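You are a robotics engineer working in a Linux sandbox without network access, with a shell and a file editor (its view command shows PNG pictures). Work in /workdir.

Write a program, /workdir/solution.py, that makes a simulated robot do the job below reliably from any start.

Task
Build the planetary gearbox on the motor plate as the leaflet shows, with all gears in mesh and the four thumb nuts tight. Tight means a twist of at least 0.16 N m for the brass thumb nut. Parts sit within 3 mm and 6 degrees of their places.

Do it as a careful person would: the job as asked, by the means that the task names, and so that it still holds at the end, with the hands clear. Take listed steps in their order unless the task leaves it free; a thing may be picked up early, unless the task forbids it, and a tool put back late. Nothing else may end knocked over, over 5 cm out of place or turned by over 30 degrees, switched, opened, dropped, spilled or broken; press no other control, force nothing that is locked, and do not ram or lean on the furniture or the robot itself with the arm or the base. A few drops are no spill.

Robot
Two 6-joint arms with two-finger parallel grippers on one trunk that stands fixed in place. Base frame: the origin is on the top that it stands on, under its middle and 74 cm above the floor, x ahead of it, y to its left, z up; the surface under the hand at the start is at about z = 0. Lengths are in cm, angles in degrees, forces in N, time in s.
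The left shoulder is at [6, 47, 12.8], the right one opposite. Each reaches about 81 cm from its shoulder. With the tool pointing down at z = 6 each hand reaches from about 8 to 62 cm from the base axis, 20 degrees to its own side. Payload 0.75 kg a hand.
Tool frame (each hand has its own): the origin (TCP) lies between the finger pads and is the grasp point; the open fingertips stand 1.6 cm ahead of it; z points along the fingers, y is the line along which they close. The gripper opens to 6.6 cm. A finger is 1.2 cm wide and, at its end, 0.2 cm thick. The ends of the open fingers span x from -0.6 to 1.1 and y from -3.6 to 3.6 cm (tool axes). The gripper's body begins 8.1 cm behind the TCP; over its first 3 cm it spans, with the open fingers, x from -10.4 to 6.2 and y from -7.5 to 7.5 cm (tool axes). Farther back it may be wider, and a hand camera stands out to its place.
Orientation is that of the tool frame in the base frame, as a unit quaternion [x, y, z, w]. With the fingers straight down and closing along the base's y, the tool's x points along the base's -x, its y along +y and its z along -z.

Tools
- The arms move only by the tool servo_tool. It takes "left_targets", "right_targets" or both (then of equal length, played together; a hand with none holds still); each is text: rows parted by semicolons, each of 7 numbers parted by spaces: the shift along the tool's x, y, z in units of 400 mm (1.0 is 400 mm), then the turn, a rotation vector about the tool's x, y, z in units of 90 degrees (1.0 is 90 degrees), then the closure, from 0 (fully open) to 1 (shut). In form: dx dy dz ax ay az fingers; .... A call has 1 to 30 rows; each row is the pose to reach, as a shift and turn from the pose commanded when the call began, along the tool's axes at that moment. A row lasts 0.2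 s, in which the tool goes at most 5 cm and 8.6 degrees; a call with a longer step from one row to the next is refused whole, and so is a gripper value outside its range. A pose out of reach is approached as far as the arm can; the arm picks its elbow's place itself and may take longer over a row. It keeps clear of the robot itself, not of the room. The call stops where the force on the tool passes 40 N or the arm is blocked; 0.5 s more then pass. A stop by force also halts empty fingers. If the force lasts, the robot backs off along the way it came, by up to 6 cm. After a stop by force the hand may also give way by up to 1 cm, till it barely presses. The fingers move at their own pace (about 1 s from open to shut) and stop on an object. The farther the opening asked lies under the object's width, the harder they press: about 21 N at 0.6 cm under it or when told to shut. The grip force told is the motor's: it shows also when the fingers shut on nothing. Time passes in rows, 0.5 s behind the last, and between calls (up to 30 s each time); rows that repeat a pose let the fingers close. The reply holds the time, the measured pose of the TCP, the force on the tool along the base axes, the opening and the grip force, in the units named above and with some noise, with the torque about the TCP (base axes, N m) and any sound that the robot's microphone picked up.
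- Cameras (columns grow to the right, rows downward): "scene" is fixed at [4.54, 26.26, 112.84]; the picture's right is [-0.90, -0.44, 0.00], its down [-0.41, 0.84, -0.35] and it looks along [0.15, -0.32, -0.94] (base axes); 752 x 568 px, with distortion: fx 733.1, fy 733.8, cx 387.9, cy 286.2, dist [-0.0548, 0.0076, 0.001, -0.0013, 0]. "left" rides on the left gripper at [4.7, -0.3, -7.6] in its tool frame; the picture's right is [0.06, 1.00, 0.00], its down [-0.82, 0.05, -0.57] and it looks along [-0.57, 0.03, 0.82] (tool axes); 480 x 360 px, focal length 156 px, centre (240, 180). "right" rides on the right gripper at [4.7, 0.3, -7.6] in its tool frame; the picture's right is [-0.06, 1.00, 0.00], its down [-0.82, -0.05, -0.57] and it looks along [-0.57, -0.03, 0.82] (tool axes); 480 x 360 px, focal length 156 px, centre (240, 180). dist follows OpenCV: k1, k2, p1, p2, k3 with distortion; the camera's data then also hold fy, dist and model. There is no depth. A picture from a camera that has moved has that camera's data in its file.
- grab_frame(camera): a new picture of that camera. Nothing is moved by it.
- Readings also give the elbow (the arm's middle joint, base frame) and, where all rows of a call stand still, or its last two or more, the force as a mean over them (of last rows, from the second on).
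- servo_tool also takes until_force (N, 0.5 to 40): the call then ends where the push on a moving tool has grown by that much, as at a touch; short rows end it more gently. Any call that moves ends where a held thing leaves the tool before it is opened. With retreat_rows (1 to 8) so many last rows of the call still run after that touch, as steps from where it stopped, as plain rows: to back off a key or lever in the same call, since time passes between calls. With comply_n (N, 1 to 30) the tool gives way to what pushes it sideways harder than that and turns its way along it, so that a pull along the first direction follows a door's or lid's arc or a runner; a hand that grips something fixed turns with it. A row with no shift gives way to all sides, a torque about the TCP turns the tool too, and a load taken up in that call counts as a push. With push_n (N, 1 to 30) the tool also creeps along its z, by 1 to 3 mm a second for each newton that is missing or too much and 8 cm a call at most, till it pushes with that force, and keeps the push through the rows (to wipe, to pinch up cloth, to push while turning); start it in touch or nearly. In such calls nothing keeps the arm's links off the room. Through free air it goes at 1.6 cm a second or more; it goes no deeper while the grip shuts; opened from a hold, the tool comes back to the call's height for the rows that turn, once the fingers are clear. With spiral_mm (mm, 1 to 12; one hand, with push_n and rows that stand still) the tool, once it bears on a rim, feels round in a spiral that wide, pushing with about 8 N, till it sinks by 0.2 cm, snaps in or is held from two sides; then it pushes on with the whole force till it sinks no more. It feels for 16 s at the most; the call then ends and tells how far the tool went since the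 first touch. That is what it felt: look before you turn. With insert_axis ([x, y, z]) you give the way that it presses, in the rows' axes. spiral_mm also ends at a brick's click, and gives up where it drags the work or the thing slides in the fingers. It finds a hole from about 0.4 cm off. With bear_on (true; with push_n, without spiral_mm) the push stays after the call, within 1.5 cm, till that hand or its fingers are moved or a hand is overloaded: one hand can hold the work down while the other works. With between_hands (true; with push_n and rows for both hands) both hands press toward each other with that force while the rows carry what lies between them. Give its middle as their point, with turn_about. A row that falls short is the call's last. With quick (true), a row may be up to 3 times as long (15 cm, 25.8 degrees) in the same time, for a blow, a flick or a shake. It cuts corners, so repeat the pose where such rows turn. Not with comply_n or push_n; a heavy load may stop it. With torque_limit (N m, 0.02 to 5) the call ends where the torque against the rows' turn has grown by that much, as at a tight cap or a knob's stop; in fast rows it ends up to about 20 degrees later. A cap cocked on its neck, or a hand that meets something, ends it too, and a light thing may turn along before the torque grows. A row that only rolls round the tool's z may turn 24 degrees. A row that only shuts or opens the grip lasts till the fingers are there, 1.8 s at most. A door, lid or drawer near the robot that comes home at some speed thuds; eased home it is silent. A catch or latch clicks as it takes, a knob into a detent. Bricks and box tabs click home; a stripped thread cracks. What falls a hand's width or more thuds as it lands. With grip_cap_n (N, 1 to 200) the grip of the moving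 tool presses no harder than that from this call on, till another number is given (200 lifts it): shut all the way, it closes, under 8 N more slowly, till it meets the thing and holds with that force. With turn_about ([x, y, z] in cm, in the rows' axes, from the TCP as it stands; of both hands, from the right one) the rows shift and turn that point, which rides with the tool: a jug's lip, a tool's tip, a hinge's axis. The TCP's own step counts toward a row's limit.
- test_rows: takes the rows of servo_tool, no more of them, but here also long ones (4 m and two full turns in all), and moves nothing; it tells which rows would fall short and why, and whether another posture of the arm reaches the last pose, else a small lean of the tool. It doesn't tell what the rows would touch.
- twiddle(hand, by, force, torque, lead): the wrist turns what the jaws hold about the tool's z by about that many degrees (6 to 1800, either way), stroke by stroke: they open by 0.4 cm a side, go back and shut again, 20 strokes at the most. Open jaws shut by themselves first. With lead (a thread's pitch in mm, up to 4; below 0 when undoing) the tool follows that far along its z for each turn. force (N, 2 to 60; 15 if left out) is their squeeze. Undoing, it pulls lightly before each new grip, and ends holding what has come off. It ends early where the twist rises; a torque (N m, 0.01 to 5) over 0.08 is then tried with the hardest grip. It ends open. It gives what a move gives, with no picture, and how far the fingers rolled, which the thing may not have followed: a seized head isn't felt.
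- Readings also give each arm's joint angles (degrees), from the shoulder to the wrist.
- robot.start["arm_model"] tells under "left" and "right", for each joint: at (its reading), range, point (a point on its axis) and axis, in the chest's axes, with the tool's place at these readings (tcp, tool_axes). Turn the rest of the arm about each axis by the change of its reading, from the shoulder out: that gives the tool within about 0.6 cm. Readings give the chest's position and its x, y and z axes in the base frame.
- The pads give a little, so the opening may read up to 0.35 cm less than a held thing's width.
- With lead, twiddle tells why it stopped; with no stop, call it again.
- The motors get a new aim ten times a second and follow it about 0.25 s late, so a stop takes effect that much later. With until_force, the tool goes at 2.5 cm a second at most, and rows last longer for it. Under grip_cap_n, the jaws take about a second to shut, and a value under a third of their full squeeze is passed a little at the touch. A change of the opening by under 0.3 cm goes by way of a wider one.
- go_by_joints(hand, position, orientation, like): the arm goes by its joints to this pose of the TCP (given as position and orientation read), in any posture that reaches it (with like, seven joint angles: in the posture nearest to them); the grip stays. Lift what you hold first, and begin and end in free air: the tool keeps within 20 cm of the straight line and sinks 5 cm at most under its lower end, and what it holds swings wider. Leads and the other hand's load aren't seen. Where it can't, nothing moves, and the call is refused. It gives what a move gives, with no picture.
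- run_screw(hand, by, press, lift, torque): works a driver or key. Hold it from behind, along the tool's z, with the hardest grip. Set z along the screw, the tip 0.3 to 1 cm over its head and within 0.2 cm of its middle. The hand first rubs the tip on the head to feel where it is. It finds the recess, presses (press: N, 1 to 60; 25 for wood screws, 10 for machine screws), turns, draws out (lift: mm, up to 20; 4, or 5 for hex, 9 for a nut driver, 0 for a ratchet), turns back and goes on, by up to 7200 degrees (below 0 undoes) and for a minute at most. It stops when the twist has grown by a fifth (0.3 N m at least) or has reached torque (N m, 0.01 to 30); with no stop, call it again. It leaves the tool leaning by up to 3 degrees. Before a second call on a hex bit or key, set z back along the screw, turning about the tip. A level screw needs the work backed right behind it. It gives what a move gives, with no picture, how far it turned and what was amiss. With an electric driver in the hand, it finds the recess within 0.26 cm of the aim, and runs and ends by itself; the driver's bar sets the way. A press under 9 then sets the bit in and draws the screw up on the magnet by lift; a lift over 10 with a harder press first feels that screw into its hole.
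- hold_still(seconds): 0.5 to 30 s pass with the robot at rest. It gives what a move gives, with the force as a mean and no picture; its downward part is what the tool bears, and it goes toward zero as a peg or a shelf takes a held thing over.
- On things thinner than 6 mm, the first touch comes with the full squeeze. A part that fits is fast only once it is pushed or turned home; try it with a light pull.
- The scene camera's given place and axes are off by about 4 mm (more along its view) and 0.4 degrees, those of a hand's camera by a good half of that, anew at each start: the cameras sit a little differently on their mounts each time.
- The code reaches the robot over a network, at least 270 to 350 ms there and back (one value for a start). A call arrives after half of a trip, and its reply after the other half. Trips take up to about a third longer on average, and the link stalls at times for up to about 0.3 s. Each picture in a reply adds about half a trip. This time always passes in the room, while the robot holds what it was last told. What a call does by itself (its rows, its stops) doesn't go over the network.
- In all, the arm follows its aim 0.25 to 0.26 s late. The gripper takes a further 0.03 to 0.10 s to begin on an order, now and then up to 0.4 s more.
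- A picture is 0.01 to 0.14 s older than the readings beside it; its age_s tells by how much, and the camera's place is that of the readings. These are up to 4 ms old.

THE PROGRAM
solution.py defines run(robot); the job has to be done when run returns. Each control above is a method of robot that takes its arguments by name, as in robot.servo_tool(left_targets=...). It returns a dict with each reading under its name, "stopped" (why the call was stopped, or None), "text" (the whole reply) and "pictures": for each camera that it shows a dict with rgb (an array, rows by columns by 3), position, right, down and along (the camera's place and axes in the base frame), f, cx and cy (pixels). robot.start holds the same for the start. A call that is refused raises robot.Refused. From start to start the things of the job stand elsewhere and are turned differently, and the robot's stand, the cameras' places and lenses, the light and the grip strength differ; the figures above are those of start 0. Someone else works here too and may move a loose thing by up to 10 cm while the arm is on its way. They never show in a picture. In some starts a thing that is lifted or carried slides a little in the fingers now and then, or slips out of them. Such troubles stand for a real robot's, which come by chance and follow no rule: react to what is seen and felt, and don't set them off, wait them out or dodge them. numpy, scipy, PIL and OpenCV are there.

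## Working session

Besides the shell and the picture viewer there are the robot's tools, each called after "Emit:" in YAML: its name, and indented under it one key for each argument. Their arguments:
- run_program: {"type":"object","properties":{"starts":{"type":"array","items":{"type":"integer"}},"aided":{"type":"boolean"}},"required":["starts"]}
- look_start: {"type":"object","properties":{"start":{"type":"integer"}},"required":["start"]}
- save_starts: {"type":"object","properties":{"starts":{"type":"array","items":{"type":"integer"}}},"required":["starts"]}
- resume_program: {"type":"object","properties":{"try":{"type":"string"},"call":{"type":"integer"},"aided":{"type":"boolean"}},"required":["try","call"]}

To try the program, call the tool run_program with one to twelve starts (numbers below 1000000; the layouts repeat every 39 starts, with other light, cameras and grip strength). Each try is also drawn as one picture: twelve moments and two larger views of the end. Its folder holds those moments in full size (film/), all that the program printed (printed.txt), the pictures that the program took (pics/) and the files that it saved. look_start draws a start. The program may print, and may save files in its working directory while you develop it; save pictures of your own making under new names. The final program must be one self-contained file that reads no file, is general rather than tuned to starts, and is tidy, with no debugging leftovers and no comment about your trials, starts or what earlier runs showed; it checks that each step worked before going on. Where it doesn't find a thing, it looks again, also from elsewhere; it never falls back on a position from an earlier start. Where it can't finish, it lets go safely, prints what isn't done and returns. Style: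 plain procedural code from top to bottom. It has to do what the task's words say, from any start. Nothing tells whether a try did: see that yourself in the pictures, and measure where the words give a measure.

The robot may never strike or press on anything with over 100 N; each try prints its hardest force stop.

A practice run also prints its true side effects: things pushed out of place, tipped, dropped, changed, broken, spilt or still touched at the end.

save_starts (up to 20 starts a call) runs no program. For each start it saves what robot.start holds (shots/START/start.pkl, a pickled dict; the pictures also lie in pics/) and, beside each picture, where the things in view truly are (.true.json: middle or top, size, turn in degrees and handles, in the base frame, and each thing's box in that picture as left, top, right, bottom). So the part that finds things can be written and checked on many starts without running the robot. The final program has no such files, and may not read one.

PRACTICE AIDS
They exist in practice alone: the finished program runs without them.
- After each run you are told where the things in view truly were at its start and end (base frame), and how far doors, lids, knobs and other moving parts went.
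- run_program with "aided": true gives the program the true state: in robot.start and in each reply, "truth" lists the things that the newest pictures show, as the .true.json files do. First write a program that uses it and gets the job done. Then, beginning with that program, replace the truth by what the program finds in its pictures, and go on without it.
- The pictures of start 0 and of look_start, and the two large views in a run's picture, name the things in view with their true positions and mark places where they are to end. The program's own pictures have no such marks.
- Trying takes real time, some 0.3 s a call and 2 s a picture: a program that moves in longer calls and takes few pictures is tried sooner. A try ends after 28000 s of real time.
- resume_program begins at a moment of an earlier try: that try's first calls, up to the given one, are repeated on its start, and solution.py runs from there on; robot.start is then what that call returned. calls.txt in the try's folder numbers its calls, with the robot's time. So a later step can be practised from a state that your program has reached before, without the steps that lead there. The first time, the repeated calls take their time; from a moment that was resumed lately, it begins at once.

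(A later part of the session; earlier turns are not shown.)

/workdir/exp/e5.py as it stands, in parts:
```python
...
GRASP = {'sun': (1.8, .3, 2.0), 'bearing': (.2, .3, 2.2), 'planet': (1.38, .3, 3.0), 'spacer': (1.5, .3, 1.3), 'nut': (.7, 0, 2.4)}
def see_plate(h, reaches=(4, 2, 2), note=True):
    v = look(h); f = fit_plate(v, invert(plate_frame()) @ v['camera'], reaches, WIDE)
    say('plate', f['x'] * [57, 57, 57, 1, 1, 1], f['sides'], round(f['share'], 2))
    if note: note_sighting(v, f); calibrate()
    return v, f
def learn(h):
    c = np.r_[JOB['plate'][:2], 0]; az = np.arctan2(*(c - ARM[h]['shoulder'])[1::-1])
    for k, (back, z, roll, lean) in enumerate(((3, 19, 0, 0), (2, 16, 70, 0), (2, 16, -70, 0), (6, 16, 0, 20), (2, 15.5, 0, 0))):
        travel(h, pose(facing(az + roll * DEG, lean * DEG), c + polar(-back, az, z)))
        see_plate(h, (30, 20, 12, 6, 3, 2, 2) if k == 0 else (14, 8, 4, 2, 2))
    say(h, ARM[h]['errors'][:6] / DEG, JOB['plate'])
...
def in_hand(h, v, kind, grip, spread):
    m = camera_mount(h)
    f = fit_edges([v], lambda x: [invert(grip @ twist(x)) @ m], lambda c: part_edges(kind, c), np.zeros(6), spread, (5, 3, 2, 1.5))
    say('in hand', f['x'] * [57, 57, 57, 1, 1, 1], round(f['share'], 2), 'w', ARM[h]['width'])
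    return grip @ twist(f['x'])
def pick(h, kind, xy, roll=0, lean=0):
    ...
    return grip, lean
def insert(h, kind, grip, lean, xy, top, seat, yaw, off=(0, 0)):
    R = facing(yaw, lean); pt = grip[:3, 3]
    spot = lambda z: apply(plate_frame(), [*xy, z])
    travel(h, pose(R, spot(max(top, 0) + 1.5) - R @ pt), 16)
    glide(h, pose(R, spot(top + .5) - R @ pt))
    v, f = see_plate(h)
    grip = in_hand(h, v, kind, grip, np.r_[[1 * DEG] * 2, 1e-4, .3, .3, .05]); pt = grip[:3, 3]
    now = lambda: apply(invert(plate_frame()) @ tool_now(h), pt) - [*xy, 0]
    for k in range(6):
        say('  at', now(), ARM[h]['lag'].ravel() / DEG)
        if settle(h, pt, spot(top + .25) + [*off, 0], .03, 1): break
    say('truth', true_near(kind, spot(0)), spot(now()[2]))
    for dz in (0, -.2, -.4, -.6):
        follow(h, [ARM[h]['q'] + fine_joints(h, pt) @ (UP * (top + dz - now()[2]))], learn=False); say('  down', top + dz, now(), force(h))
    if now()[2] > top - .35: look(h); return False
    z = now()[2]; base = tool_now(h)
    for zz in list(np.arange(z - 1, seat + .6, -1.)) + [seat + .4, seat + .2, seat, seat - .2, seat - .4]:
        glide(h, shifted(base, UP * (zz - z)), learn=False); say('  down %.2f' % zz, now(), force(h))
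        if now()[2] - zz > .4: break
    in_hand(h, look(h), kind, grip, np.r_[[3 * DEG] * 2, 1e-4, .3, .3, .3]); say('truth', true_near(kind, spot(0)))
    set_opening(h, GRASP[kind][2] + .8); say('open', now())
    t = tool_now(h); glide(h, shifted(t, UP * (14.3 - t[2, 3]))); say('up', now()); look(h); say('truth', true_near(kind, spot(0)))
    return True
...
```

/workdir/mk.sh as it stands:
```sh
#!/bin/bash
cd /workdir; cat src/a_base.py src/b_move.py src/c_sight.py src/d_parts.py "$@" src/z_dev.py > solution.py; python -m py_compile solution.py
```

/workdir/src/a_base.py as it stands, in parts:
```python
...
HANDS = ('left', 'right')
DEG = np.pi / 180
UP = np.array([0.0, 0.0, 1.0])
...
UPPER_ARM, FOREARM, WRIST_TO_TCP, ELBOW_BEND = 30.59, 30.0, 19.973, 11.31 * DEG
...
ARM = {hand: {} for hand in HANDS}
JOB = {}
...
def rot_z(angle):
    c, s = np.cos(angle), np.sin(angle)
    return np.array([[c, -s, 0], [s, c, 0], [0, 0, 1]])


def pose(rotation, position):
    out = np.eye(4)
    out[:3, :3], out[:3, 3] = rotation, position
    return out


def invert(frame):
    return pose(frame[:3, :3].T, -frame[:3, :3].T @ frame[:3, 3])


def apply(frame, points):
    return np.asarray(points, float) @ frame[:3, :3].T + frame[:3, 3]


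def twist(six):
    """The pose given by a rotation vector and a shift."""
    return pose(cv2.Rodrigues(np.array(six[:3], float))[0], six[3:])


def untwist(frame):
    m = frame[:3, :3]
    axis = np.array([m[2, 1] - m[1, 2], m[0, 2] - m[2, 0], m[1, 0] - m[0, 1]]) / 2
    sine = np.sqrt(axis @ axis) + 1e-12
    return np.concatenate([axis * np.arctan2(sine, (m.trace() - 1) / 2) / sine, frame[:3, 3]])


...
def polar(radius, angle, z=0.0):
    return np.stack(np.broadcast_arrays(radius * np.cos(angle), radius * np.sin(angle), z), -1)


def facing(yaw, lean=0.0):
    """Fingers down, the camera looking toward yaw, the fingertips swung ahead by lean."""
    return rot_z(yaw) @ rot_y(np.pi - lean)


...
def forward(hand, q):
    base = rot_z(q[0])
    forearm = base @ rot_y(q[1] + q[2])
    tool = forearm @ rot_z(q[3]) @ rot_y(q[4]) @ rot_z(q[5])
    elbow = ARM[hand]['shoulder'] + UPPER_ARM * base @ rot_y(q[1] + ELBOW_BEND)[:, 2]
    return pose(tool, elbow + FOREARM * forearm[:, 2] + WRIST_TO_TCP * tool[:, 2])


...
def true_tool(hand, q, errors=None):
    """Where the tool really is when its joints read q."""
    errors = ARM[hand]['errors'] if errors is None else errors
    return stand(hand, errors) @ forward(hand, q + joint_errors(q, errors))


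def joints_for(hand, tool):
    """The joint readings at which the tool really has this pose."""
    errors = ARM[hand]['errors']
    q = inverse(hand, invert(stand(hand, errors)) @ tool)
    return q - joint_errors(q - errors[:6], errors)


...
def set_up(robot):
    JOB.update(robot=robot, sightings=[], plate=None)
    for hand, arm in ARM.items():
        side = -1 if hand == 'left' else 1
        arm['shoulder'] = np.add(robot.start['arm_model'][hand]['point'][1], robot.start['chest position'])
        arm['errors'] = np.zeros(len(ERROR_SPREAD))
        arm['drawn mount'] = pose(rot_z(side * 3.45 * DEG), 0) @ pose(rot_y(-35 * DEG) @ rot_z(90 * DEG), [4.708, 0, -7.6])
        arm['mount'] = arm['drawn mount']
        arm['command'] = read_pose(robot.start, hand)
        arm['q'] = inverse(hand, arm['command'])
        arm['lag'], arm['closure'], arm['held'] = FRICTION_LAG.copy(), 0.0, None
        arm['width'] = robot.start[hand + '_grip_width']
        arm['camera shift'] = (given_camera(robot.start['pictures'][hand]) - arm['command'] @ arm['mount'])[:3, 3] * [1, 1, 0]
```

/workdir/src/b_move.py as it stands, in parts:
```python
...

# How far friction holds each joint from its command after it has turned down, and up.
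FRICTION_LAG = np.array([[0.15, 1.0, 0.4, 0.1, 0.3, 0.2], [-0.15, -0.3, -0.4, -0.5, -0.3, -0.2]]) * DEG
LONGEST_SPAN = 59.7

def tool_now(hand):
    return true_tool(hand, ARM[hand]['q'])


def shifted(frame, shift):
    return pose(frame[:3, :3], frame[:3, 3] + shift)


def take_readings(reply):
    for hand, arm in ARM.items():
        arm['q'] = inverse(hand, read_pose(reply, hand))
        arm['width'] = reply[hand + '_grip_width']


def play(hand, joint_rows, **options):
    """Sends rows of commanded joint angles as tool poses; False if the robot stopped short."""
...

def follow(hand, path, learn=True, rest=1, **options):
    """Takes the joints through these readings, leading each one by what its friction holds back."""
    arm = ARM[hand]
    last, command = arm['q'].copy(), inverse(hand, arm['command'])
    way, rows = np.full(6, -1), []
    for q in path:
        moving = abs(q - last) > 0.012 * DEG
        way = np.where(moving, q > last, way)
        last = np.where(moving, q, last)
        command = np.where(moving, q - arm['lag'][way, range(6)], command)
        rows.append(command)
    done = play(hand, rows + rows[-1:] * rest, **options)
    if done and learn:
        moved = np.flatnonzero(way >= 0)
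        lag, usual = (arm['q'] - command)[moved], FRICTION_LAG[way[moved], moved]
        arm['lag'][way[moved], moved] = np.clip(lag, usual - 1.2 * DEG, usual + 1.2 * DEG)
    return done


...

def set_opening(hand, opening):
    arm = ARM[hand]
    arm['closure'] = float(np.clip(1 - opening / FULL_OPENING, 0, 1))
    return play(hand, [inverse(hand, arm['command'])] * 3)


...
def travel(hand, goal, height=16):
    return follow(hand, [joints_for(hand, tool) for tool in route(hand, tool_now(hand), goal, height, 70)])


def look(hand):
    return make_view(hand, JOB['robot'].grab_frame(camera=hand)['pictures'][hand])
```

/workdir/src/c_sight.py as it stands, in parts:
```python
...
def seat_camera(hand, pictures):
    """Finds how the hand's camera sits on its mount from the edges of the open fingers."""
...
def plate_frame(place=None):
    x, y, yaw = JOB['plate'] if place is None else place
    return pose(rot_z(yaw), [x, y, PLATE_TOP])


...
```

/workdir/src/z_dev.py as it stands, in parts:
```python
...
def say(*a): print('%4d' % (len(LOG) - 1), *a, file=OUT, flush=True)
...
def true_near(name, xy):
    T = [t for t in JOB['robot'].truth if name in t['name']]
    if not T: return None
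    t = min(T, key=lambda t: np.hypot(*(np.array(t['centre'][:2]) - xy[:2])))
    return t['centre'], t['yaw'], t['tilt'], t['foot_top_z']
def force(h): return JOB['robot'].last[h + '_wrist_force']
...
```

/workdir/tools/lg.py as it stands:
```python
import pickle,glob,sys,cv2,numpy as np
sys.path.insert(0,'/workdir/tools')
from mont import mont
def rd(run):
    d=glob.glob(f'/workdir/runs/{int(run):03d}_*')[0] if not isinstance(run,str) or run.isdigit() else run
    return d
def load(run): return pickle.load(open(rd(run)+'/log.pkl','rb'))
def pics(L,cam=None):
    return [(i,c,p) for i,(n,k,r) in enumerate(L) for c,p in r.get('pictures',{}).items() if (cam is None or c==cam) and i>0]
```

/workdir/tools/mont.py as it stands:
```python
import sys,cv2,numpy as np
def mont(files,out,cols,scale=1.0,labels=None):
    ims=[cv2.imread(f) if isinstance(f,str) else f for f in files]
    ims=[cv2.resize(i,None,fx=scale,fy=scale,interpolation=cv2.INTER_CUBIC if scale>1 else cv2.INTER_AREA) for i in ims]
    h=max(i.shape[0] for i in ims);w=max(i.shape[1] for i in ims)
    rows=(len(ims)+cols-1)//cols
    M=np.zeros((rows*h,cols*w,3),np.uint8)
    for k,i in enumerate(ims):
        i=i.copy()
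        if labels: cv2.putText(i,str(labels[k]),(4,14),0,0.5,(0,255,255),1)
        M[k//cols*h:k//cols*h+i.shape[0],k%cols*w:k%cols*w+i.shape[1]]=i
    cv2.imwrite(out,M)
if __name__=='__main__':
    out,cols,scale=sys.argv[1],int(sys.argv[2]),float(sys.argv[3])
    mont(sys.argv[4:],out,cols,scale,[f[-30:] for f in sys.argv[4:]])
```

```bash
cd /workdir; python - <<'EOF'
s=open('src/b_move.py').read()
a=s.index("# How far friction"); b=s.index("LONGEST_SPAN")
s=s[:a]+s[b:]
a=s.index("def follow("); b=s.index("def set_opening")
s=s[:a]+'''def friction_lag(q, way):
    """How far weight and friction hold each joint from its command; way is 1 or -1 as it turns, 0 at rest."""
    load = np.sin(q[1] + ELBOW_BEND) + 0.95 * np.sin(q[1] + q[2])
    return (np.array([0, 0.79 * load, 0.3, 0, 0.05, 0]) - way * np.array([0.15, 0.54 * load, 0.45, 0.15, 0.25, 0.2])) * DEG


def know_command(hand):
    """Commands the pose that the arm has, so that later rows start from a known pose."""
    arm = ARM[hand]
    arm['command'] = forward(hand, arm['q'] - friction_lag(arm['q'], 0))
    take_readings(JOB['robot'].go_by_joints(hand=hand, position=list(arm['command'][:3, 3]),
                                            orientation=list(Rotation.from_matrix(arm['command'][:3, :3]).as_quat())))


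def follow(hand, path, **options):
    """Takes the joints through these readings, leading each one by what its friction holds back."""
    last, rows = ARM[hand]['q'], []
    for q in path:
        rows.append(q - friction_lag(q, np.clip((q - last) / (0.05 * DEG), -1, 1)))
        last = q
    return play(hand, rows + rows[-1:], **options)


def glide(hand, goal, step=1.0, **options):
    """Moves the tool in a straight line to a pose nearby."""
    start = tool_now(hand)
    way = untwist(invert(start) @ goal)
    count = int(max(np.linalg.norm(way[3:]) / step, np.linalg.norm(way[:3]) / (6 * DEG))) + 1
    return follow(hand, [joints_for(hand, start @ twist(way * (k + 1) / count)) for k in range(count)], **options)


def fine_joints(hand, point):
    """Joint turns per cm of shift of a point of the tool, by the waist, the shoulder and the wrist's pitch alone."""
    q = ARM[hand]['q']
    slopes = np.stack([apply(true_tool(hand, q + np.eye(6)[k] * 1e-4), point) - apply(true_tool(hand, q), point)
                       for k in (0, 1, 4)], 1) / 1e-4
    return np.eye(6)[:, [0, 1, 4]] @ np.linalg.inv(slopes)


def settle(hand, point, goal, within=0.03, tries=8):
    """Brings a point of the tool to a place a few mm away, by small steps checked against the readings."""
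    arm = ARM[hand]
    rest, trim = arm['q'].copy(), np.zeros(6)
    for _ in range(tries):
        miss = goal - apply(tool_now(hand), point)
        say('    miss', miss * 10)
        if np.hypot(*miss[:2]) < within and abs(miss[2]) < 0.1:
            return True
        turn = fine_joints(hand, point) @ miss
        rest = rest + turn * 0 if _ else rest + turn
        trim += turn * (0.7 if _ else 0)
        way = np.clip(turn * [50, 25, 0, 0, 20, 0] / [0.1, 0.2, 1, 1, 0.1, 1], -1, 1)
        play(hand, [rest + trim - friction_lag(rest, 0.8 * way)] * 2)
    return False


'''+s[b:]
open('src/b_move.py','w').write(s)
s=open('src/a_base.py').read()
s=s.replace("arm['lag'], arm['closure'], arm['held'] = FRICTION_LAG.copy(), 0.0, None","arm['closure'], arm['held'] = 0.0, None")
open('src/a_base.py','w').write(s)
s=open('exp/e5.py').read()
open('exp/lib.py','w').write(s[:s.index('def insert')])
EOF
cat > exp/e9.py <<'EOF'
def insert(h, kind, grip, lean, xy, top, seat, yaw, offs=((0, 0),)):
    R = facing(yaw, lean); pt = grip[:3, 3]
    spot = lambda z: apply(plate_frame(), [*xy, z])
    travel(h, pose(R, spot(max(top, 0) + 1.5) - R @ pt), 16)
    glide(h, pose(R, spot(top + .5) - R @ pt))
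    v, f = see_plate(h)
    grip = in_hand(h, v, kind, grip, np.r_[[1 * DEG] * 2, 1e-4, .3, .3, .05]); pt = grip[:3, 3]
    now = lambda: apply(invert(plate_frame()) @ tool_now(h), pt) - [*xy, 0]
    for off in offs:
        glide(h, pose(R, spot(top + .5) + [*off, 0] - R @ pt))
        settle(h, pt, spot(top + .2) + [*off, 0], .03)
        say('truth', true_near(kind, spot(0)), spot(now()[2]))
        q = ARM[h]['q'].copy(); d = fine_joints(h, pt) @ -UP; z0 = now()[2]
        for dz in (0, -.2, -.4, -.6):
            c = q + d * (z0 - top - dz); play(h, [c - friction_lag(c, np.array([0, 1, 0, 0, 0, 0]))] * 2); say('  down %.2f' % (top + dz), now(), force(h))
    if now()[2] > top - .35: look(h); return False
    z = now()[2]; base = pose(R, spot(z) - R @ pt)
    for zz in list(np.arange(z - 1, seat + .6, -1.)) + [seat + .4, seat + .2, seat, seat - .2, seat - .4]:
        glide(h, shifted(base, UP * (zz - z))); say('  down %.2f' % zz, now(), force(h))
        if now()[2] - zz > .4: break
    in_hand(h, look(h), kind, grip, np.r_[[3 * DEG] * 2, 1e-4, .3, .3, .3]); say('truth', true_near(kind, spot(0)))
    set_opening(h, GRASP[kind][2] + .8); say('open', now())
    t = tool_now(h); glide(h, shifted(t, UP * (14.3 - t[2, 3]))); say('up', now()); look(h); say('truth', true_near(kind, spot(0)))
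    return True
def main(robot):
    set_up(robot); h = 'right'
    JOB['plate'] = JOB['plate guess'] = np.array([34., 0, 0])
    for k in HANDS: know_command(k)
    travel('left', pose(facing(0), [28, 47, 26]), 26)
    seat_camera(h, [robot.start['pictures'][h]]); learn(h)
    P = 2.652
    g, l = pick(h, 'sun', (34.2, -29.5))
    if not insert(h, 'sun', g, l, (0, 0), 2.36, .2, 90 * DEG, ((.2, 0), (.12, 0), (.06, 0), (0, 0))): return
    g, l = pick(h, 'bearing', (12.1, -20.8))
    if not insert(h, 'bearing', g, l, (-P, -P), 5.75, .1, 45 * DEG, ((.2, 0), (.12, 0), (.06, 0), (0, 0))): return
    g, l = pick(h, 'planet', (47.2, -29.8))
    if not insert(h, 'planet', g, l, (-P, -P), 5.75, .1, 45 * DEG): return
    g, l = pick(h, 'spacer', (21, -28.7))
    if not insert(h, 'spacer', g, l, (-P, -P), 5.75, 1.2, 45 * DEG): return
EOF
./mk.sh exp/lib.py exp/e9.py
```

```text
(no output)
```

Emit:
run_program:
  starts: [2]
  aided: true

```text
start 2: the program ran to its end; ended at 187 s after 138 calls; force stops 0; side effects: gb bearing is still touched; gb bearing does not stay where it was left; picture: runs/014_start2/film.png
truly, at the start (base frame, cm): sun gear middle [34.2, -29.5, 1.7], turned 80.0 degrees; planet bearing middle [27.5, -16.0, 0.6], turned -174.0 degrees; planet gear middle [10.2, 0.9, 1.2], turned 71.0 degrees; pin spacer middle [32.7, -20.0, 1.3], turned -85.0 degrees; planet bearing middle [21.1, 0.8, 0.6], turned 140.0 degrees; planet gear middle [47.2, -29.8, 1.2], turned -169.0 degrees; pin spacer middle [21.0, -28.7, 1.3], turned -6.0 degrees; planet bearing middle [12.1, -20.8, 0.6], turned 116.0 degrees; planet gear middle [12.2, -10.7, 1.2], turned 61.0 degrees; pin spacer middle [29.7, -35.8, 1.3], turned -178.0 degrees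; planet bearing middle [49.1, 6.5, 0.6], turned -75.0 degrees; planet gear middle [42.5, -18.3, 1.2], turned 152.0 degrees; pin spacer middle [14.6, -24.8, 1.3], turned -14.0 degrees; ring gear middle [26.3, 22.9, 1.2], turned -89.0 degrees; cross brace middle [43.5, 16.7, 0.5], turned -178.0 degrees; brass thumb nut middle [59.1, 27.5, 0.9], turned -176.0 degrees
truly, at the end (base frame, cm): sun gear middle [33.5, 0.0, 7.6], turned 138.0 degrees; planet bearing middle [27.5, -16.0, 0.6], turned -174.0 degrees; planet gear middle [10.2, 0.9, 1.2], turned 71.0 degrees; pin spacer middle [32.7, -20.0, 1.3], turned -85.0 degrees; planet bearing middle [21.1, 0.8, 0.6], turned 140.0 degrees; planet gear middle [47.2, -29.8, 1.2], turned -169.0 degrees; pin spacer middle [21.0, -28.7, 1.3], turned -6.0 degrees; planet bearing middle [30.9, -2.5, 12.0], turned 86.0 degrees; planet gear middle [12.2, -10.7, 1.2], turned 61.0 degrees; planet bearing middle [49.1, 6.5, 0.6], turned -75.0 degrees; planet gear middle [42.5, -18.3, 1.2], turned 152.0 degrees; pin spacer middle [14.6, -24.8, 1.3], turned -14.0 degrees; ring gear middle [26.3, 22.9, 1.2], turned -89.0 degrees; cross brace middle [43.5, 16.7, 0.5], turned -178.0 degrees; brass thumb nut middle [59.1, 27.5, 0.9], turned -176.0 degrees; brass thumb nut middle [7.5, 17.1, 0.9], turned -121.0 degrees
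```

```bash
cd /workdir; cat runs/014_start2/trace.txt | cut -c1-200
```

```text
   5 plate [-0.27 -0.41  2.6  -0.33 -0.06  0.11] 4 1.0
   7 plate [ 0.28  0.4   0.29 -0.1   0.16 -0.02] 4 0.99
  10 plate [-0.31 -0.1  -0.07  0.04 -0.09 -0.03] 4 0.99
  12 plate [-0.25  0.85  0.67 -0.38  0.02  0.05] 4 0.94
  14 plate [-0.21  0.03  0.04  0.   -0.07 -0.04] 4 1.0
  14 right [-0.23  0.28 -0.19  1.05  0.09  2.88] [33.55  0.28 -0.01]
  16 sun [ 34.28 -29.29  -0.09] 0.875
  18 sun [ 34.28 -29.27  -0.12] 0.8839285714285714 miss [-0.01 -0.06  0.24]
  18     miss [ 0.07  0.6  -2.38]
  19     miss [ 0.37  0.61 -0.17]
  20     miss [-0.44  0.03 -0.07]
  20 settled True 2 [ 0.04 -0.    0.01]
  21 closed 1.78 [0.04 0.03 0.02] [0.1, 0.0, 0.4]
  22 in hand [-0.17  0.57 -0.   -0.03 -0.03 -0.03] 0.81 w 1.78
  24 in hand [-0.1   0.4  -0.   -0.03 -0.02 -0.01] 0.78 w 1.78
  24 lifted [ 34.24 -29.31   2.89] ([34.2, -29.5, 4.7], 80.0, 1, [3.0, 6.4]) [ 0.39 -0.02  3.41]
  27 plate [-0.04 -0.29 -0.22  0.09 -0.02 -0.02] 4 0.99
  27 in hand [-0.05 -0.27 -0.   -0.    0.    0.02] 0.78 w 1.78
  28     miss [-0.07  0.8  -2.36]
  29     miss [-0.27  0.51 -2.06]
  30     miss [-0.27  0.41 -2.06]
  31     miss [-0.37  0.41 -1.56]
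  32     miss [-0.37  0.31 -1.46]
  33     miss [-0.06 -0.59 -1.14]
  34     miss [-0.17 -0.59  1.44]
  35     miss [ 1.17  1.15 -0.39]
  36 truth ([33.8, 0.1, 10.2], 138.0, 0, [8.5, 11.9]) [33.56  0.29  8.35]
  37   down 2.36 [0.29 0.11 2.27] [-4.1, -6.3, 0.0]
  38   down 2.16 [0.31 0.13 2.27] [-0.4, 0.0, 6.5]
  39   down 1.96 [0.35 0.21 2.24] [-3.2, -6.1, 2.9]
  40   down 1.76 [0.35 0.21 2.23] [-0.4, 0.0, 9.2]
  41     miss [ 0.56  1.7  -2.06]
  42     miss [-0.44  0.1  -0.63]
  43     miss [-0.44  0.1  -0.63]
  44     miss [-0.44  0.   -0.73]
  45     miss [-0.18  0.55 -3.93]
  46     miss [0.   0.45 3.53]
  47     miss [0.1  0.56 3.02]
  48     miss [-1.04 -0.79  1.87]
  49 truth ([33.6, 0.0, 10.0], 138.0, 1, [8.3, 11.7]) [33.56  0.29  8.15]
  50   down 2.36 [ 0.11 -0.02  2.25] [-0.3, -1.3, 0.6]
  51   down 2.16 [0.14 0.04 2.14] [-1.3, -3.9, -0.6]
  52   down 1.96 [0.09 0.03 2.09] [0.1, -0.1, 2.7]
  53   down 1.76 [-0.01  0.02  1.58] [-2.5, -3.9, -1.3]
  54     miss [ 0.6  -0.64 -5.62]
  55     miss [-0.01 -1.04 -2.84]
  56     miss [ 0.24  0.   -0.05]
  56 truth ([33.6, 0.0, 10.2], 138.0, 0, [8.5, 11.8]) [33.56  0.29  8.31]
  57   down 2.36 [-0.02 -0.07  2.16] [-3.4, -7.1, -1.4]
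  58   down 2.16 [0.05 0.02 2.15] [-0.2, 1.4, 1.0]
  59   down 1.96 [0.04 0.01 2.  ] [0.6, 1.4, 1.8]
  60   down 1.76 [-0.04 -0.02  1.62] [-2.0, -3.8, -1.3]
  61     miss [ 0.52  0.85 -2.94]
  62     miss [ 0.12 -0.05 -2.02]
  63     miss [ 0.02 -0.15 -1.92]
  64     miss [ 0.02 -0.05 -1.72]
  65     miss [ 0.02 -0.05 -1.62]
  66     miss [-0.18 -0.35 -1.12]
  67     miss [0.36 0.5  0.45]
  68     miss [0.61 0.65 0.44]
  69 truth ([33.7, 0.1, 10.2], 138.0, 0, [8.5, 11.9]) [33.56  0.29  8.36]
  70   down 2.36 [0.09 0.07 2.17] [-3.1, -5.9, -1.5]
  71   down 2.16 [0.11 0.12 2.15] [0.2, -0.7, 4.1]
  72   down 1.96 [0.1  0.17 2.12] [0.2, 1.6, 9.6]
  73   down 1.76 [0.02 0.05 1.55] [-3.3, -7.8, -1.0]
  74   down 0.60 [-0.    0.02  0.58] [3.9, 8.5, -0.1]
  75   down 0.40 [-0.04  0.04  0.35] [4.6, 7.7, -0.1]
  76   down 0.20 [0.02 0.01 0.36] [0.1, 1.1, 1.2]
  77   down 0.00 [0.01 0.04 0.01] [0.5, 2.4, 7.1]
  78   down -0.20 [0.   0.05 0.01] [1.3, 2.5, -0.8]
  79 in hand [ 0.28  0.96  0.   -0.02  0.01 -0.03] 0.73 w 1.78
  79 truth ([33.5, 0.0, 7.6], 138.0, 1, [5.9, 9.3])
  80 open [-0.04  0.07  0.01]
  81 up [-0.07  0.03  5.17]
  82 truth ([33.5, 0.0, 7.6], 138.0, 0, [6.0, 9.3])
  84 bearing [ 12.15 -20.66  -0.14] 1.0
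  86 bearing [ 12.16 -20.69  -0.1 ] 1.0 miss [-0.06  0.06  0.26]
  86     miss [ 0.57 -0.61 -2.63]
  87     miss [ 0.77  0.3  -0.63]
  88     miss [ 0.37  0.11 -0.62]
  88 settled True 2 [-0.04 -0.01  0.06]
  89 closed 2.05 [0.04 0.06 0.07] [0.5, -0.9, 0.8]
  90 in hand [-0.76  0.41 -0.   -0.06 -0.03  0.  ] 1.0 w 2.05
  92 in hand [-0.2   0.2  -0.   -0.05 -0.01 -0.01] 1.0 w 2.05
  92 lifted [ 12.09 -20.79   2.91] ([12.1, -20.9, 3.6], 116.0, 0, [3.1, 4.2]) [ 0.42 -0.01  1.87]
  95 plate [ 0.18 -0.01 -0.05  0.04  0.07  0.04] 4 0.95
  95 in hand [-0.12 -0.2  -0.   -0.01  0.01  0.02] 0.88 w 2.05
  96     miss [ 0.5   0.73 -3.93]
  97     miss [-0.01 -0.12 -2.32]
  98     miss [-0.01 -0.22 -2.12]
  99     miss [ 0.47  0.59 -1.05]
 100     miss [ 0.16  0.09 -0.25]
 100 truth ([31.0, -2.6, 12.4], 84.0, 0, [11.9, 13.0]) [30.91 -2.36 11.73]
 101   down 5.75 [0.18 0.   5.67] [-2.0, -2.5, 0.1]
 102   down 5.55 [0.19 0.   5.66] [1.6, 1.3, 6.9]
 103   down 5.35 [0.2  0.01 5.66] [-1.8, -5.1, 3.6]
 104   down 5.15 [0.21 0.04 5.64] [-2.9, -3.9, 6.1]
 105     miss [ 0.07 -0.33 -2.05]
 106     miss [ 0.31 -0.12 -2.16]
 107     miss [ 0.31 -0.12 -1.96]
 108     miss [ 0.17 -0.33 -1.85]
 109     miss [ 0.13  0.23 -0.57]
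 109 truth ([30.9, -2.6, 12.5], 85.0, 2, [11.9, 13.1]) [30.91 -2.36 11.76]
 110   down 5.75 [0.12 0.04 5.83] [-1.0, -0.6, 0.8]
 111   down 5.55 [0.12 0.03 5.76] [0.4, 0.4, 1.9]
 112   down 5.35 [0.12 0.03 5.57] [0.4, 0.3, 2.8]
 113   down 5.15 [ 0.02 -0.05  4.92] [-2.5, -4.9, -1.5]
 114     miss [ 0.34 -0.08 -3.44]
 115     miss [ 0.33  0.16 -2.13]
 116     miss [ 0.23  0.16 -2.03]
 117     miss [ 0.23  0.16 -1.93]
 118     miss [ 0.14 -0.18 -1.74]
 119     miss [0.21 0.18 1.43]
 120     miss [ 0.02 -0.26 -0.57]
 120 truth ([30.9, -2.6, 12.5], 86.0, 2, [11.8, 13.1]) [30.91 -2.36 11.76]
 121   down 5.75 [0.07 0.02 5.67] [-2.0, -2.9, -1.1]
 122   down 5.55 [0.07 0.02 5.64] [-0.2, -1.7, 0.6]
 123   down 5.35 [ 0.06 -0.    5.49] [-2.5, -5.4, 1.7]
 124   down 5.15 [ 0.06 -0.    5.48] [-3.1, -4.2, 4.5]
 125     miss [ 0.07  0.97 -3.55]
 126     miss [-0.47  0.06 -1.33]
 127     miss [-0.15  0.51 -1.34]
 128     miss [-0.25  0.41 -1.34]
 129     miss [-0.25  0.31 -1.34]
 130     miss [-0.25  0.21 -1.24]
 131     miss [-0.34 -0.23 -1.15]
 132     miss [0.23 0.75 0.62]
 133 truth ([30.9, -2.5, 12.3], 86.0, 2, [11.7, 13.0]) [30.91 -2.36 11.67]
 134   down 5.75 [-0.03  0.02  5.61] [-2.5, -5.5, -1.7]
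 135   down 5.55 [-0.02  0.03  5.59] [-1.9, -2.7, -0.4]
 136   down 5.35 [0.02 0.03 5.52] [-3.8, -6.9, 2.5]
 137   down 5.15 [0.03 0.02 5.51] [-2.2, -3.9, 5.8]
```

```bash
cd /workdir; head -5 runs/014_start2/calls.txt; sed -n 95,97p runs/014_start2/calls.txt | cut -c1-150; cat >> exp/lib.py <<'EOF'
def restore(robot, run, call):
    import pickle
    L = pickle.load(open('/workdir/runs/%s/log.pkl' % run, 'rb')); e = L[call + 1 - (0 if L[0][0] == 'start' else 0)]
    JOB.update(robot=robot, sightings=[], plate=e[4]); JOB['plate guess'] = e[4]
    for h in HANDS: ARM[h].update(e[3][h])
    robot.last = L[call][2]
def raw(h, rows, **k):
    r = JOB['robot'].servo_tool(**{h + '_targets': ';'.join(' '.join('%.6f' % v for v in (*np.array(x[:3]) / 40, *np.array(x[3:6] if len(x) > 3 else [0, 0, 0]) / 90, ARM[h]['closure'])) for x in rows)}, **k)
    take_readings(r); return r
EOF
cat > exp/e10.py <<'EOF'
def main(robot):
    restore(robot, '014_start2', 94); h = 'right'; P = 2.652; xy = (-P, -P); top = 5.66; kind = 'bearing'
    R = facing(45 * DEG); grip = pose(R.T @ rot_z(45 * DEG), [.42, 0, 1.87])
    spot = lambda z: apply(plate_frame(), [*xy, z])
    for off, mm, n in (((0, 0), 3, 10), ((.1, .05), 3, 10), ((-.2, .1), 4, 10), ((0, -.3), 5, 10), ((.1, .1), 2, 5)):
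        grip = in_hand(h, look(h), kind, grip, np.r_[[2 * DEG] * 2, 1e-4, .3, .3, .05]); pt = grip[:3, 3]
        now = lambda: apply(invert(plate_frame()) @ tool_now(h), pt) - [*xy, 0]
        glide(h, pose(R, spot(top + .3) + [*off, 0] - R @ pt)); say('start', now())
        t0 = robot.last['clock']
        r = raw(h, [[0, 0, 0]] * 3, push_n=n, spiral_mm=mm); say('spiral', now(), force(h), r['clock'] - t0, true_near(kind, spot(0)))
        if off == (0, 0): say(r['text'])
        raw(h, [[0, 0, -1], [0, 0, -2], [0, 0, -2]]); say('up', now())
        if now()[2] < top + .3: raw(h, [[0, 0, (now()[2] - top - 1) * k / 4] for k in (1, 2, 3, 4, 4)]); say('up', now())
        know_command(h); say('known', now())
EOF
./mk.sh exp/lib.py exp/e10.py
```

```text
1 0.9 s go_by_joints
2 2.0 s go_by_joints
3 3.8 s servo_tool
4 7.4 s servo_tool
5 7.8 s grab_frame
95 133.3 s grab_frame
96 135.0 s servo_tool
97 136.2 s servo_tool
```

Emit:
resume_program:
  try: "014_start2"
  call: 94
  aided: true

```text
start 2: the program ran to its end; ended at 237 s after 28 calls; force stops 0; side effects: gb bearing is still touched; picture: runs/015_start2/film.png
truly, at the start (base frame, cm): sun gear middle [34.2, -29.5, 1.7], turned 80.0 degrees; planet bearing middle [27.5, -16.0, 0.6], turned -174.0 degrees; planet gear middle [10.2, 0.9, 1.2], turned 71.0 degrees; pin spacer middle [32.7, -20.0, 1.3], turned -85.0 degrees; planet bearing middle [21.1, 0.8, 0.6], turned 140.0 degrees; planet gear middle [47.2, -29.8, 1.2], turned -169.0 degrees; pin spacer middle [21.0, -28.7, 1.3], turned -6.0 degrees; planet bearing middle [12.1, -20.8, 0.6], turned 116.0 degrees; planet gear middle [12.2, -10.7, 1.2], turned 61.0 degrees; pin spacer middle [29.7, -35.8, 1.3], turned -178.0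 degrees; planet bearing middle [49.1, 6.5, 0.6], turned -75.0 degrees; planet gear middle [42.5, -18.3, 1.2], turned 152.0 degrees; pin spacer middle [14.6, -24.8, 1.3], turned -14.0 degrees; ring gear middle [26.3, 22.9, 1.2], turned -89.0 degrees; cross brace middle [43.5, 16.7, 0.5], turned -178.0 degrees; brass thumb nut middle [59.1, 27.5, 0.9], turned -176.0 degrees
truly, at the end (base frame, cm): sun gear middle [33.5, 0.0, 7.6], turned 139.0 degrees; planet bearing middle [27.5, -16.0, 0.6], turned -174.0 degrees; planet gear middle [10.2, 0.9, 1.2], turned 71.0 degrees; pin spacer middle [32.7, -20.0, 1.3], turned -85.0 degrees; planet bearing middle [21.1, 0.8, 0.6], turned 140.0 degrees; planet gear middle [47.2, -29.8, 1.2], turned -169.0 degrees; pin spacer middle [21.0, -28.7, 1.3], turned -6.0 degrees; planet bearing middle [31.8, -2.0, 13.0], turned 113.0 degrees; planet gear middle [12.2, -10.7, 1.2], turned 61.0 degrees; planet bearing middle [49.1, 6.5, 0.6], turned -75.0 degrees; planet gear middle [42.5, -18.3, 1.2], turned 152.0 degrees; pin spacer middle [14.6, -24.8, 1.3], turned -14.0 degrees; ring gear middle [26.3, 22.9, 1.2], turned -89.0 degrees; cross brace middle [43.5, 16.7, 0.5], turned -178.0 degrees; brass thumb nut middle [59.1, 27.5, 0.9], turned -176.0 degrees; brass thumb nut middle [7.5, 17.1, 0.9], turned -121.0 degrees
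```

```bash
cd /workdir; cat runs/015*/trace.txt | cut -c1-300
```

```text
   1 in hand [-0.53 -0.56 -0.    0.   -0.02  0.01] 0.88 w 2.05
   2 start [ 0.   -0.08  5.86]
   3 !! servo_tool None {'the right tool went since the first touch': [0.11, 0.1, -0.26]}
   3 spiral [ 0.15  0.05 -0.21] [1.2, 2.8, 10.1] 21.099999999999994 ([30.9, -2.6, 6.5], 89.0, 0, [5.9, 7.1])
   3 clock: 155.9
left_position: [27.73, 46.99, 25.93]
left_orientation: [0.001, 1.0, 0.001, 0.003]
left_wrist_force: [0.1, 0.3, 0.5]
left_mean force: [0.05, -0.02, 0.03]
left_wrist_torque: [-0.01, -0.01, -0.02]
left_grip_width: 6.6
left_grasp_force: 0.1
left_joint angles: [0.1, -26.7, 0.0, 109.8, -0.1, 96.6, -0.1]
left_elbow: [-2.2, 47.01, 42.29]
right_position: [31.4, -2.1, 7.45]
right_orientation: [-0.401, 0.916, -0.006, 0.008]
right_wrist_force: [1.2, 2.8, 10.1]
right_mean force: [-0.5, -1.08, 8.05]
right_wrist_torque: [-0.15, 0.12, 0.0]
right_grip_width: 2.04
right_grasp_force: 32.2
right_joint angles: [60.9, 35.2, 0.0, 67.2, -1.1, 77.3, 13.8]
right_elbow: [16.77, -27.6, 33.89]
right joints allow a turn about the tool's z of: [160.0, -180.0]
the right tool went since the first touch: [0.11, 0.1, -0.26]
chest position: [0.0, 0.01, 12.8]
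chest axes: [[1.0, 0.0, 0.0001], [0.0, 1.0, 0.0], [-0.0001, 0.0, 1.0]]
   4 up [ 0.12 -0.04  0.5 ]
   5 up [ 0.04 -0.41  5.67]
   6 known [ 0.06 -0.39  5.71]
   7 in hand [-0.48 -2.85  0.    0.02 -0.02  0.06] 0.8 w 2.04
   8 start [ 0.14 -0.05  5.97]
   9 !! servo_tool None {'the right tool went since the first touch': [-0.07, -0.08, -0.07]}
   9 spiral [ 0.1  -0.02 -0.19] [9.1, 7.1, 10.0] 22.299999999999983 ([30.8, -2.6, 6.5], 88.0, 0, [6.0, 7.1])
  10 up [-0.24 -0.37 -0.03]
  11 up [-2.45 -0.07  6.16]
  12 known [-2.43 -0.05  6.15]
  13 in hand [-0.11 -0.17  0.    0.2   0.08  0.01] 0.22 w 2.03
  14 start [-0.17 -0.02  5.95]
  15 !! servo_tool stopped in row 3 (right hand): it sank and bears again, or is held from two sides; the commanded pose is now the measured one {'the right tool went since the first touch': [0.42, 0.53, -0.64]}
  15 spiral [0.4  0.72 4.99] [1.2, 1.9, 1.8] 11.900000000000006 ([31.6, -1.5, 11.6], 95.0, 30, [10.3, 12.8])
  16 up [0.27 0.57 6.3 ]
  17 known [0.25 0.54 6.33]
  18 in hand [ 0.25  0.98 -0.   -0.14 -0.01 -0.01] 0.18 w 2.03
  19 start [-0.04 -0.37  5.84]
  20 !! servo_tool stopped in row 3 (right hand): it sank and bears again, or is held from two sides; the commanded pose is now the measured one {'the right tool went since the first touch': [-0.33, -0.11, -0.32]}
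  20 spiral [-0.3  -0.32  4.98] [0.7, 1.6, 6.8] 12.399999999999977 ([31.0, -2.5, 11.6], 94.0, 28, [10.4, 12.8])
  21 up [-0.39 -0.49  6.03]
  22 known [-0.4  -0.47  6.06]
  23 in hand [-0.01 -0.07  0.   -0.12 -0.02 -0.  ] 0.12 w 2.03
  24 start [ 0.05 -0.01  5.94]
  25 !! servo_tool stopped in row 3 (right hand): it sank and bears again, or is held from two sides; the commanded pose is now the measured one {'the right tool went since the first touch': [-0.03, -0.25, -3.63]}
  25 spiral [0.29 0.04 1.37] [-1.5, -0.8, 4.5] 9.199999999999989 ([31.9, -1.8, 7.9], 112.0, 65, [6.3, 9.6])
  26 up [ 0.47 -0.24  2.26]
  27 up [ 0.19 -0.15  6.46]
  28 known [ 0.19 -0.16  6.46]
```

```bash
cd /workdir; python - <<'EOF'
import sys;sys.path.insert(0,'tools')
from lg import *
L=load('015_start2')
for i,e in enumerate(L):
    r=e[2]
    if 'clock' in r: print(i,e[0],r['clock'],r['right_position'],r['right_orientation'],r['right_joint angles'],r['right_wrist_force'],r['right_grip_width'], (e[1].get('right_targets') or '').split(';')[-1][:28])
EOF
```

```text
Traceback (most recent call last):
  File "<stdin>", line 3, in <module>
  File "/workdir/tools/lg.py", line 7, in load
    def load(run): return pickle.load(open(rd(run)+'/log.pkl','rb'))
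                                      ~~~~^^^^^^^^^^^^^^^^^^^^^^^^^
FileNotFoundError: [Errno 2] No such file or directory: '015_start2/log.pkl'
```

```bash
cd /workdir; cat tools/lg.py; ls runs/015_start2; cat > tools/lg.py <<'EOF'
import pickle,glob,os,numpy as np,cv2
def rd(run):
    g=sorted(glob.glob('/workdir/runs/%s*'%run))
    return g[0] if g else run
def load(run): return pickle.load(open(rd(run)+'/log.pkl','rb'))
def pics(L): return [(i,c,p) for i,e in enumerate(L) for c,p in (e[2].get('pictures') or {}).items()]
EOF
python - <<'EOF'
import sys;sys.path.insert(0,'tools')
from lg import *
L=load('015_start2')
for i,e in enumerate(L):
    r=e[2]
    if 'clock' in r and i>0: print(i,e[0][:5],r['clock'],r['right_position'],r['right_orientation'],r['right_joint angles'],r['right_wrist_force'],r['right_grip_width'], (e[1].get('right_targets') or '').split(';')[-1][:28])
EOF
```

```text
import pickle,glob,sys,cv2,numpy as np
sys.path.insert(0,'/workdir/tools')
from mont import mont
def rd(run):
    d=glob.glob(f'/workdir/runs/{int(run):03d}_*')[0] if not isinstance(run,str) or run.isdigit() else run
    return d
def load(run): return pickle.load(open(rd(run)+'/log.pkl','rb'))
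def pics(L,cam=None):
    return [(i,c,p) for i,(n,k,r) in enumerate(L) for c,p in r.get('pictures',{}).items() if (cam is None or c==cam) and i>0]
calls.txt
film
film.png
log.pkl
pics
printed.txt
solution.py
trace.txt
2 servo 134.8 [31.27, -2.23, 13.52] [-0.406, 0.914, -0.006, 0.005] [60.9, 33.3, 0.0, 58.8, -0.9, 88.0, 13.0] [0.2, 1.2, 2.2] 2.05 0.000129 0.000690 0.007380 0
3 servo 155.9 [31.4, -2.1, 7.45] [-0.401, 0.916, -0.006, 0.008] [60.9, 35.2, 0.0, 67.2, -1.1, 77.3, 13.8] [1.2, 2.8, 10.1] 2.04 0.000000 0.000000 0.000000 0
4 servo 157.3 [31.38, -2.18, 8.16] [-0.402, 0.916, -0.009, 0.004] [60.9, 35.2, 0.0, 65.9, -1.0, 79.3, 13.6] [2.0, 5.0, -4.0] 2.04 0.000000 0.000000 -0.050000 
5 servo 159.1 [31.35, -2.49, 13.31] [-0.4, 0.916, -0.019, -0.011] [60.7, 34.9, 0.0, 56.6, -1.0, 90.9, 13.4] [0.1, 0.4, -1.7] 2.04 0.000000 0.000000 -0.153990 
6 go_by 160.2 [31.36, -2.47, 13.35] [-0.401, 0.916, -0.019, -0.01] [60.7, 34.8, 0.0, 56.5, -1.0, 90.9, 13.4] [0.0, 1.8, 0.6] 2.04 
8 servo 161.9 [31.37, -2.19, 13.57] [-0.406, 0.914, -0.007, 0.006] [60.9, 33.5, 0.0, 58.5, -1.0, 88.1, 13.0] [4.4, 5.7, 0.8] 2.04 -0.003299 0.009641 -0.020751
9 servo 184.2 [31.25, -2.25, 7.44] [-0.393, 0.919, 0.007, 0.034] [61.3, 32.5, 0.0, 72.0, -1.9, 72.0, 15.4] [9.1, 7.1, 10.0] 2.04 0.000000 0.000000 0.000000 0
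10 servo 185.7 [30.94, -2.56, 7.59] [-0.395, 0.918, 0.001, 0.023] [61.3, 32.5, 0.0, 71.7, -1.7, 73.7, 15.1] [10.7, 10.6, -5.9] 2.04 0.000000 0.000000 -0.050000 
11 servo 187.5 [28.79, -2.2, 13.77] [-0.41, 0.912, -0.005, 0.007] [63.4, 30.3, 0.0, 63.4, -1.0, 86.1, 15.0] [0.2, 1.3, -2.0] 2.03 0.000000 0.000000 -0.167364 
12 go_by 188.6 [28.8, -2.18, 13.76] [-0.41, 0.912, -0.005, 0.008] [63.4, 30.3, 0.0, 63.5, -1.0, 85.9, 15.0] [0.5, 1.2, -0.5] 2.03 
14 servo 190.7 [30.99, -2.35, 13.53] [-0.407, 0.913, -0.008, 0.004] [61.1, 32.8, 0.0, 59.7, -1.0, 87.7, 13.0] [-3.0, -4.7, -1.6] 2.03 -0.037702 -0.043866 0.020118
15 servo 202.6 [31.53, -1.65, 12.58] [-0.407, 0.914, -0.001, 0.014] [61.0, 34.0, 0.0, 59.5, -1.0, 85.4, 13.0] [1.2, 1.9, 1.8] 2.03 0.000000 0.000000 0.000000 0
16 servo 204.0 [31.42, -1.78, 13.89] [-0.407, 0.914, -0.004, 0.009] [61.0, 34.0, 0.0, 57.0, -1.0, 88.5, 13.0] [-0.8, -1.9, -2.4] 2.03 0.000000 0.000000 -0.050000 
17 go_by 205.1 [31.4, -1.81, 13.92] [-0.407, 0.914, -0.004, 0.008] [61.0, 34.0, 0.0, 57.0, -0.9, 88.6, 13.0] [0.4, 1.1, -0.3] 2.03 
19 servo 206.8 [31.2, -2.61, 13.45] [-0.407, 0.914, -0.007, 0.007] [60.8, 32.3, 0.0, 60.6, -1.1, 87.0, 12.9] [3.1, 6.8, 0.3] 2.03 0.018198 -0.014573 -0.005616
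20 servo 219.2 [30.91, -2.6, 12.6] [-0.407, 0.913, 0.0, 0.017] [61.1, 30.9, 0.0, 64.7, -1.1, 82.9, 13.3] [0.7, 1.6, 6.8] 2.03 0.000000 0.000000 0.000000 0
21 servo 220.7 [30.84, -2.75, 13.64] [-0.406, 0.914, -0.003, 0.012] [61.1, 30.9, 0.0, 62.6, -1.1, 85.6, 13.3] [-1.3, -0.1, -2.7] 2.03 0.000000 0.000000 -0.050000 
22 go_by 221.7 [30.83, -2.74, 13.67] [-0.406, 0.914, -0.002, 0.012] [61.1, 30.9, 0.0, 62.6, -1.1, 85.6, 13.3] [0.7, 1.4, 0.3] 2.03 
24 servo 223.5 [31.37, -2.14, 13.55] [-0.406, 0.914, -0.009, 0.004] [60.9, 33.8, 0.0, 57.9, -1.1, 88.6, 13.0] [-2.8, -5.1, -1.6] 2.03 -0.025287 -0.001851 0.016025
25 servo 232.7 [31.59, -2.12, 8.99] [-0.406, 0.914, -0.004, 0.01] [60.7, 34.5, 0.0, 65.5, -1.1, 79.4, 13.0] [-1.5, -0.8, 4.5] 2.02 0.000000 0.000000 0.000000 0
26 servo 234.1 [31.78, -2.38, 9.87] [-0.403, 0.915, -0.008, 0.005] [60.4, 34.5, 0.0, 63.8, -1.1, 81.9, 13.0] [3.3, 1.8, -2.6] 2.02 0.000000 0.000000 -0.050000 
27 servo 235.9 [31.52, -2.27, 14.07] [-0.404, 0.915, -0.011, 0.001] [60.7, 34.1, 0.0, 56.5, -1.0, 90.2, 13.0] [-0.3, -0.4, -2.7] 2.02 0.000000 0.000000 -0.110059 
28 go_by 236.9 [31.52, -2.28, 14.07] [-0.404, 0.915, -0.011, 0.001] [60.7, 34.0, 0.0, 56.6, -1.1, 90.1, 13.0] [0.8, 0.4, 0.3] 2.02 
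```

```bash
cd /workdir; python - <<'EOF'
s=open('src/b_move.py').read()
a=s.index("def settle("); b=s.index("def set_opening")
s=s[:a]+'''def settle(hand, point, goal, within=0.04, tries=6):
    """Brings a point of the tool over a place a few mm away, by small steps checked against the readings."""
    arm = ARM[hand]
    aim = arm['q'].copy()
    for attempt in range(tries):
        miss = (goal - apply(tool_now(hand), point)) * [1, 1, 0]
        say('    miss', miss * 10)
        if np.linalg.norm(miss) < within:
            return True
        turn = fine_joints(hand, point) @ miss
        aim += turn * (0.6 if attempt else 1)
        play(hand, [aim - friction_lag(aim, np.clip(turn * [300, 0, 0, 0, 120, 0], -0.6, 0.6))] * 2)
    return False


def work_in(hand, point, goal, stir, rows=12):
    """Lowers a point of the tool to a place below it by the shoulder alone, stirring more and more on the way."""
    q, slopes = ARM[hand]['q'], fine_joints(hand, point)
    miss, commands = goal - apply(tool_now(hand), point), []
    for k in range(1, rows + 1):
        share = min(k / (0.7 * rows), 1)
        aim = q + slopes @ (miss * [1, 1, share] + polar(stir * share * (k < rows), k * 2 * np.pi / 5))
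        commands.append(aim - friction_lag(aim, np.array([0, 1, 0, 0, 0, 0])))
    return play(hand, commands)


'''+s[b:]
open('src/b_move.py','w').write(s)
EOF
cat > exp/e10.py <<'EOF'
def main(robot):
    restore(robot, '014_start2', 94); h = 'right'; P = 2.652; xy = (-P, -P); top = 5.66; kind = 'bearing'
    R = facing(45 * DEG); grip = pose(R.T @ rot_z(45 * DEG), [.42, 0, 1.87])
    spot = lambda z: apply(plate_frame(), [*xy, z])
    k = 0
    for stir in (.25, 0, .4):
      for d in (0, .07, .07, .14, .14):
        k += 1; off = polar(d, k * 2.4)
        if k % 5 == 1: grip = in_hand(h, look(h), kind, grip, np.r_[[2 * DEG] * 2, 1e-4, .3, .3, .05]); pt = grip[:3, 3]
        now = lambda: apply(invert(plate_frame()) @ tool_now(h), pt) - [*xy, 0]
        glide(h, pose(R, spot(top + .6) + off - R @ pt)); settle(h, pt, spot(top) + off); say('start', stir, off, now())
        for over in (.4, .7):
            work_in(h, pt, spot(top - over) + off, stir); say('  worked', over, now() - [0, 0, top], force(h))
            if now()[2] < top - .3: break
        say('  ', true_near(kind, spot(0)))
        glide(h, pose(R, spot(top + 1.2) - R @ pt))
EOF
./mk.sh exp/lib.py exp/e10.py
```

```text
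(no output)
```

Emit:
resume_program:
  try: "014_start2"
  call: 94
  aided: true

```text
start 2: the program ran to its end; ended at 300 s after 106 calls; force stops 0; side effects: gb bearing is still touched; picture: runs/016_start2/film.png
truly, at the start (base frame, cm): sun gear middle [34.2, -29.5, 1.7], turned 80.0 degrees; planet bearing middle [27.5, -16.0, 0.6], turned -174.0 degrees; planet gear middle [10.2, 0.9, 1.2], turned 71.0 degrees; pin spacer middle [32.7, -20.0, 1.3], turned -85.0 degrees; planet bearing middle [21.1, 0.8, 0.6], turned 140.0 degrees; planet gear middle [47.2, -29.8, 1.2], turned -169.0 degrees; pin spacer middle [21.0, -28.7, 1.3], turned -6.0 degrees; planet bearing middle [12.1, -20.8, 0.6], turned 116.0 degrees; planet gear middle [12.2, -10.7, 1.2], turned 61.0 degrees; pin spacer middle [29.7, -35.8, 1.3], turned -178.0 degrees; planet bearing middle [49.1, 6.5, 0.6], turned -75.0 degrees; planet gear middle [42.5, -18.3, 1.2], turned 152.0 degrees; pin spacer middle [14.6, -24.8, 1.3], turned -14.0 degrees; ring gear middle [26.3, 22.9, 1.2], turned -89.0 degrees; cross brace middle [43.5, 16.7, 0.5], turned -178.0 degrees; brass thumb nut middle [59.1, 27.5, 0.9], turned -176.0 degrees
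truly, at the end (base frame, cm): sun gear middle [33.5, 0.0, 7.6], turned 138.0 degrees; planet bearing middle [27.5, -16.0, 0.6], turned -174.0 degrees; planet gear middle [10.2, 0.9, 1.2], turned 71.0 degrees; pin spacer middle [32.7, -20.0, 1.3], turned -85.0 degrees; planet bearing middle [21.1, 0.8, 0.6], turned 140.0 degrees; planet gear middle [47.2, -29.8, 1.2], turned -169.0 degrees; pin spacer middle [21.0, -28.7, 1.3], turned -6.0 degrees; planet bearing middle [30.8, -2.6, 13.6], turned 88.0 degrees; planet gear middle [12.2, -10.7, 1.2], turned 61.0 degrees; planet bearing middle [49.1, 6.5, 0.6], turned -75.0 degrees; planet gear middle [42.5, -18.3, 1.2], turned 152.0 degrees; pin spacer middle [14.6, -24.8, 1.3], turned -14.0 degrees; ring gear middle [26.3, 22.9, 1.2], turned -89.0 degrees; cross brace middle [43.5, 16.7, 0.5], turned -178.0 degrees; brass thumb nut middle [59.1, 27.5, 0.9], turned -176.0 degrees; brass thumb nut middle [7.5, 17.1, 0.9], turned -121.0 degrees
```

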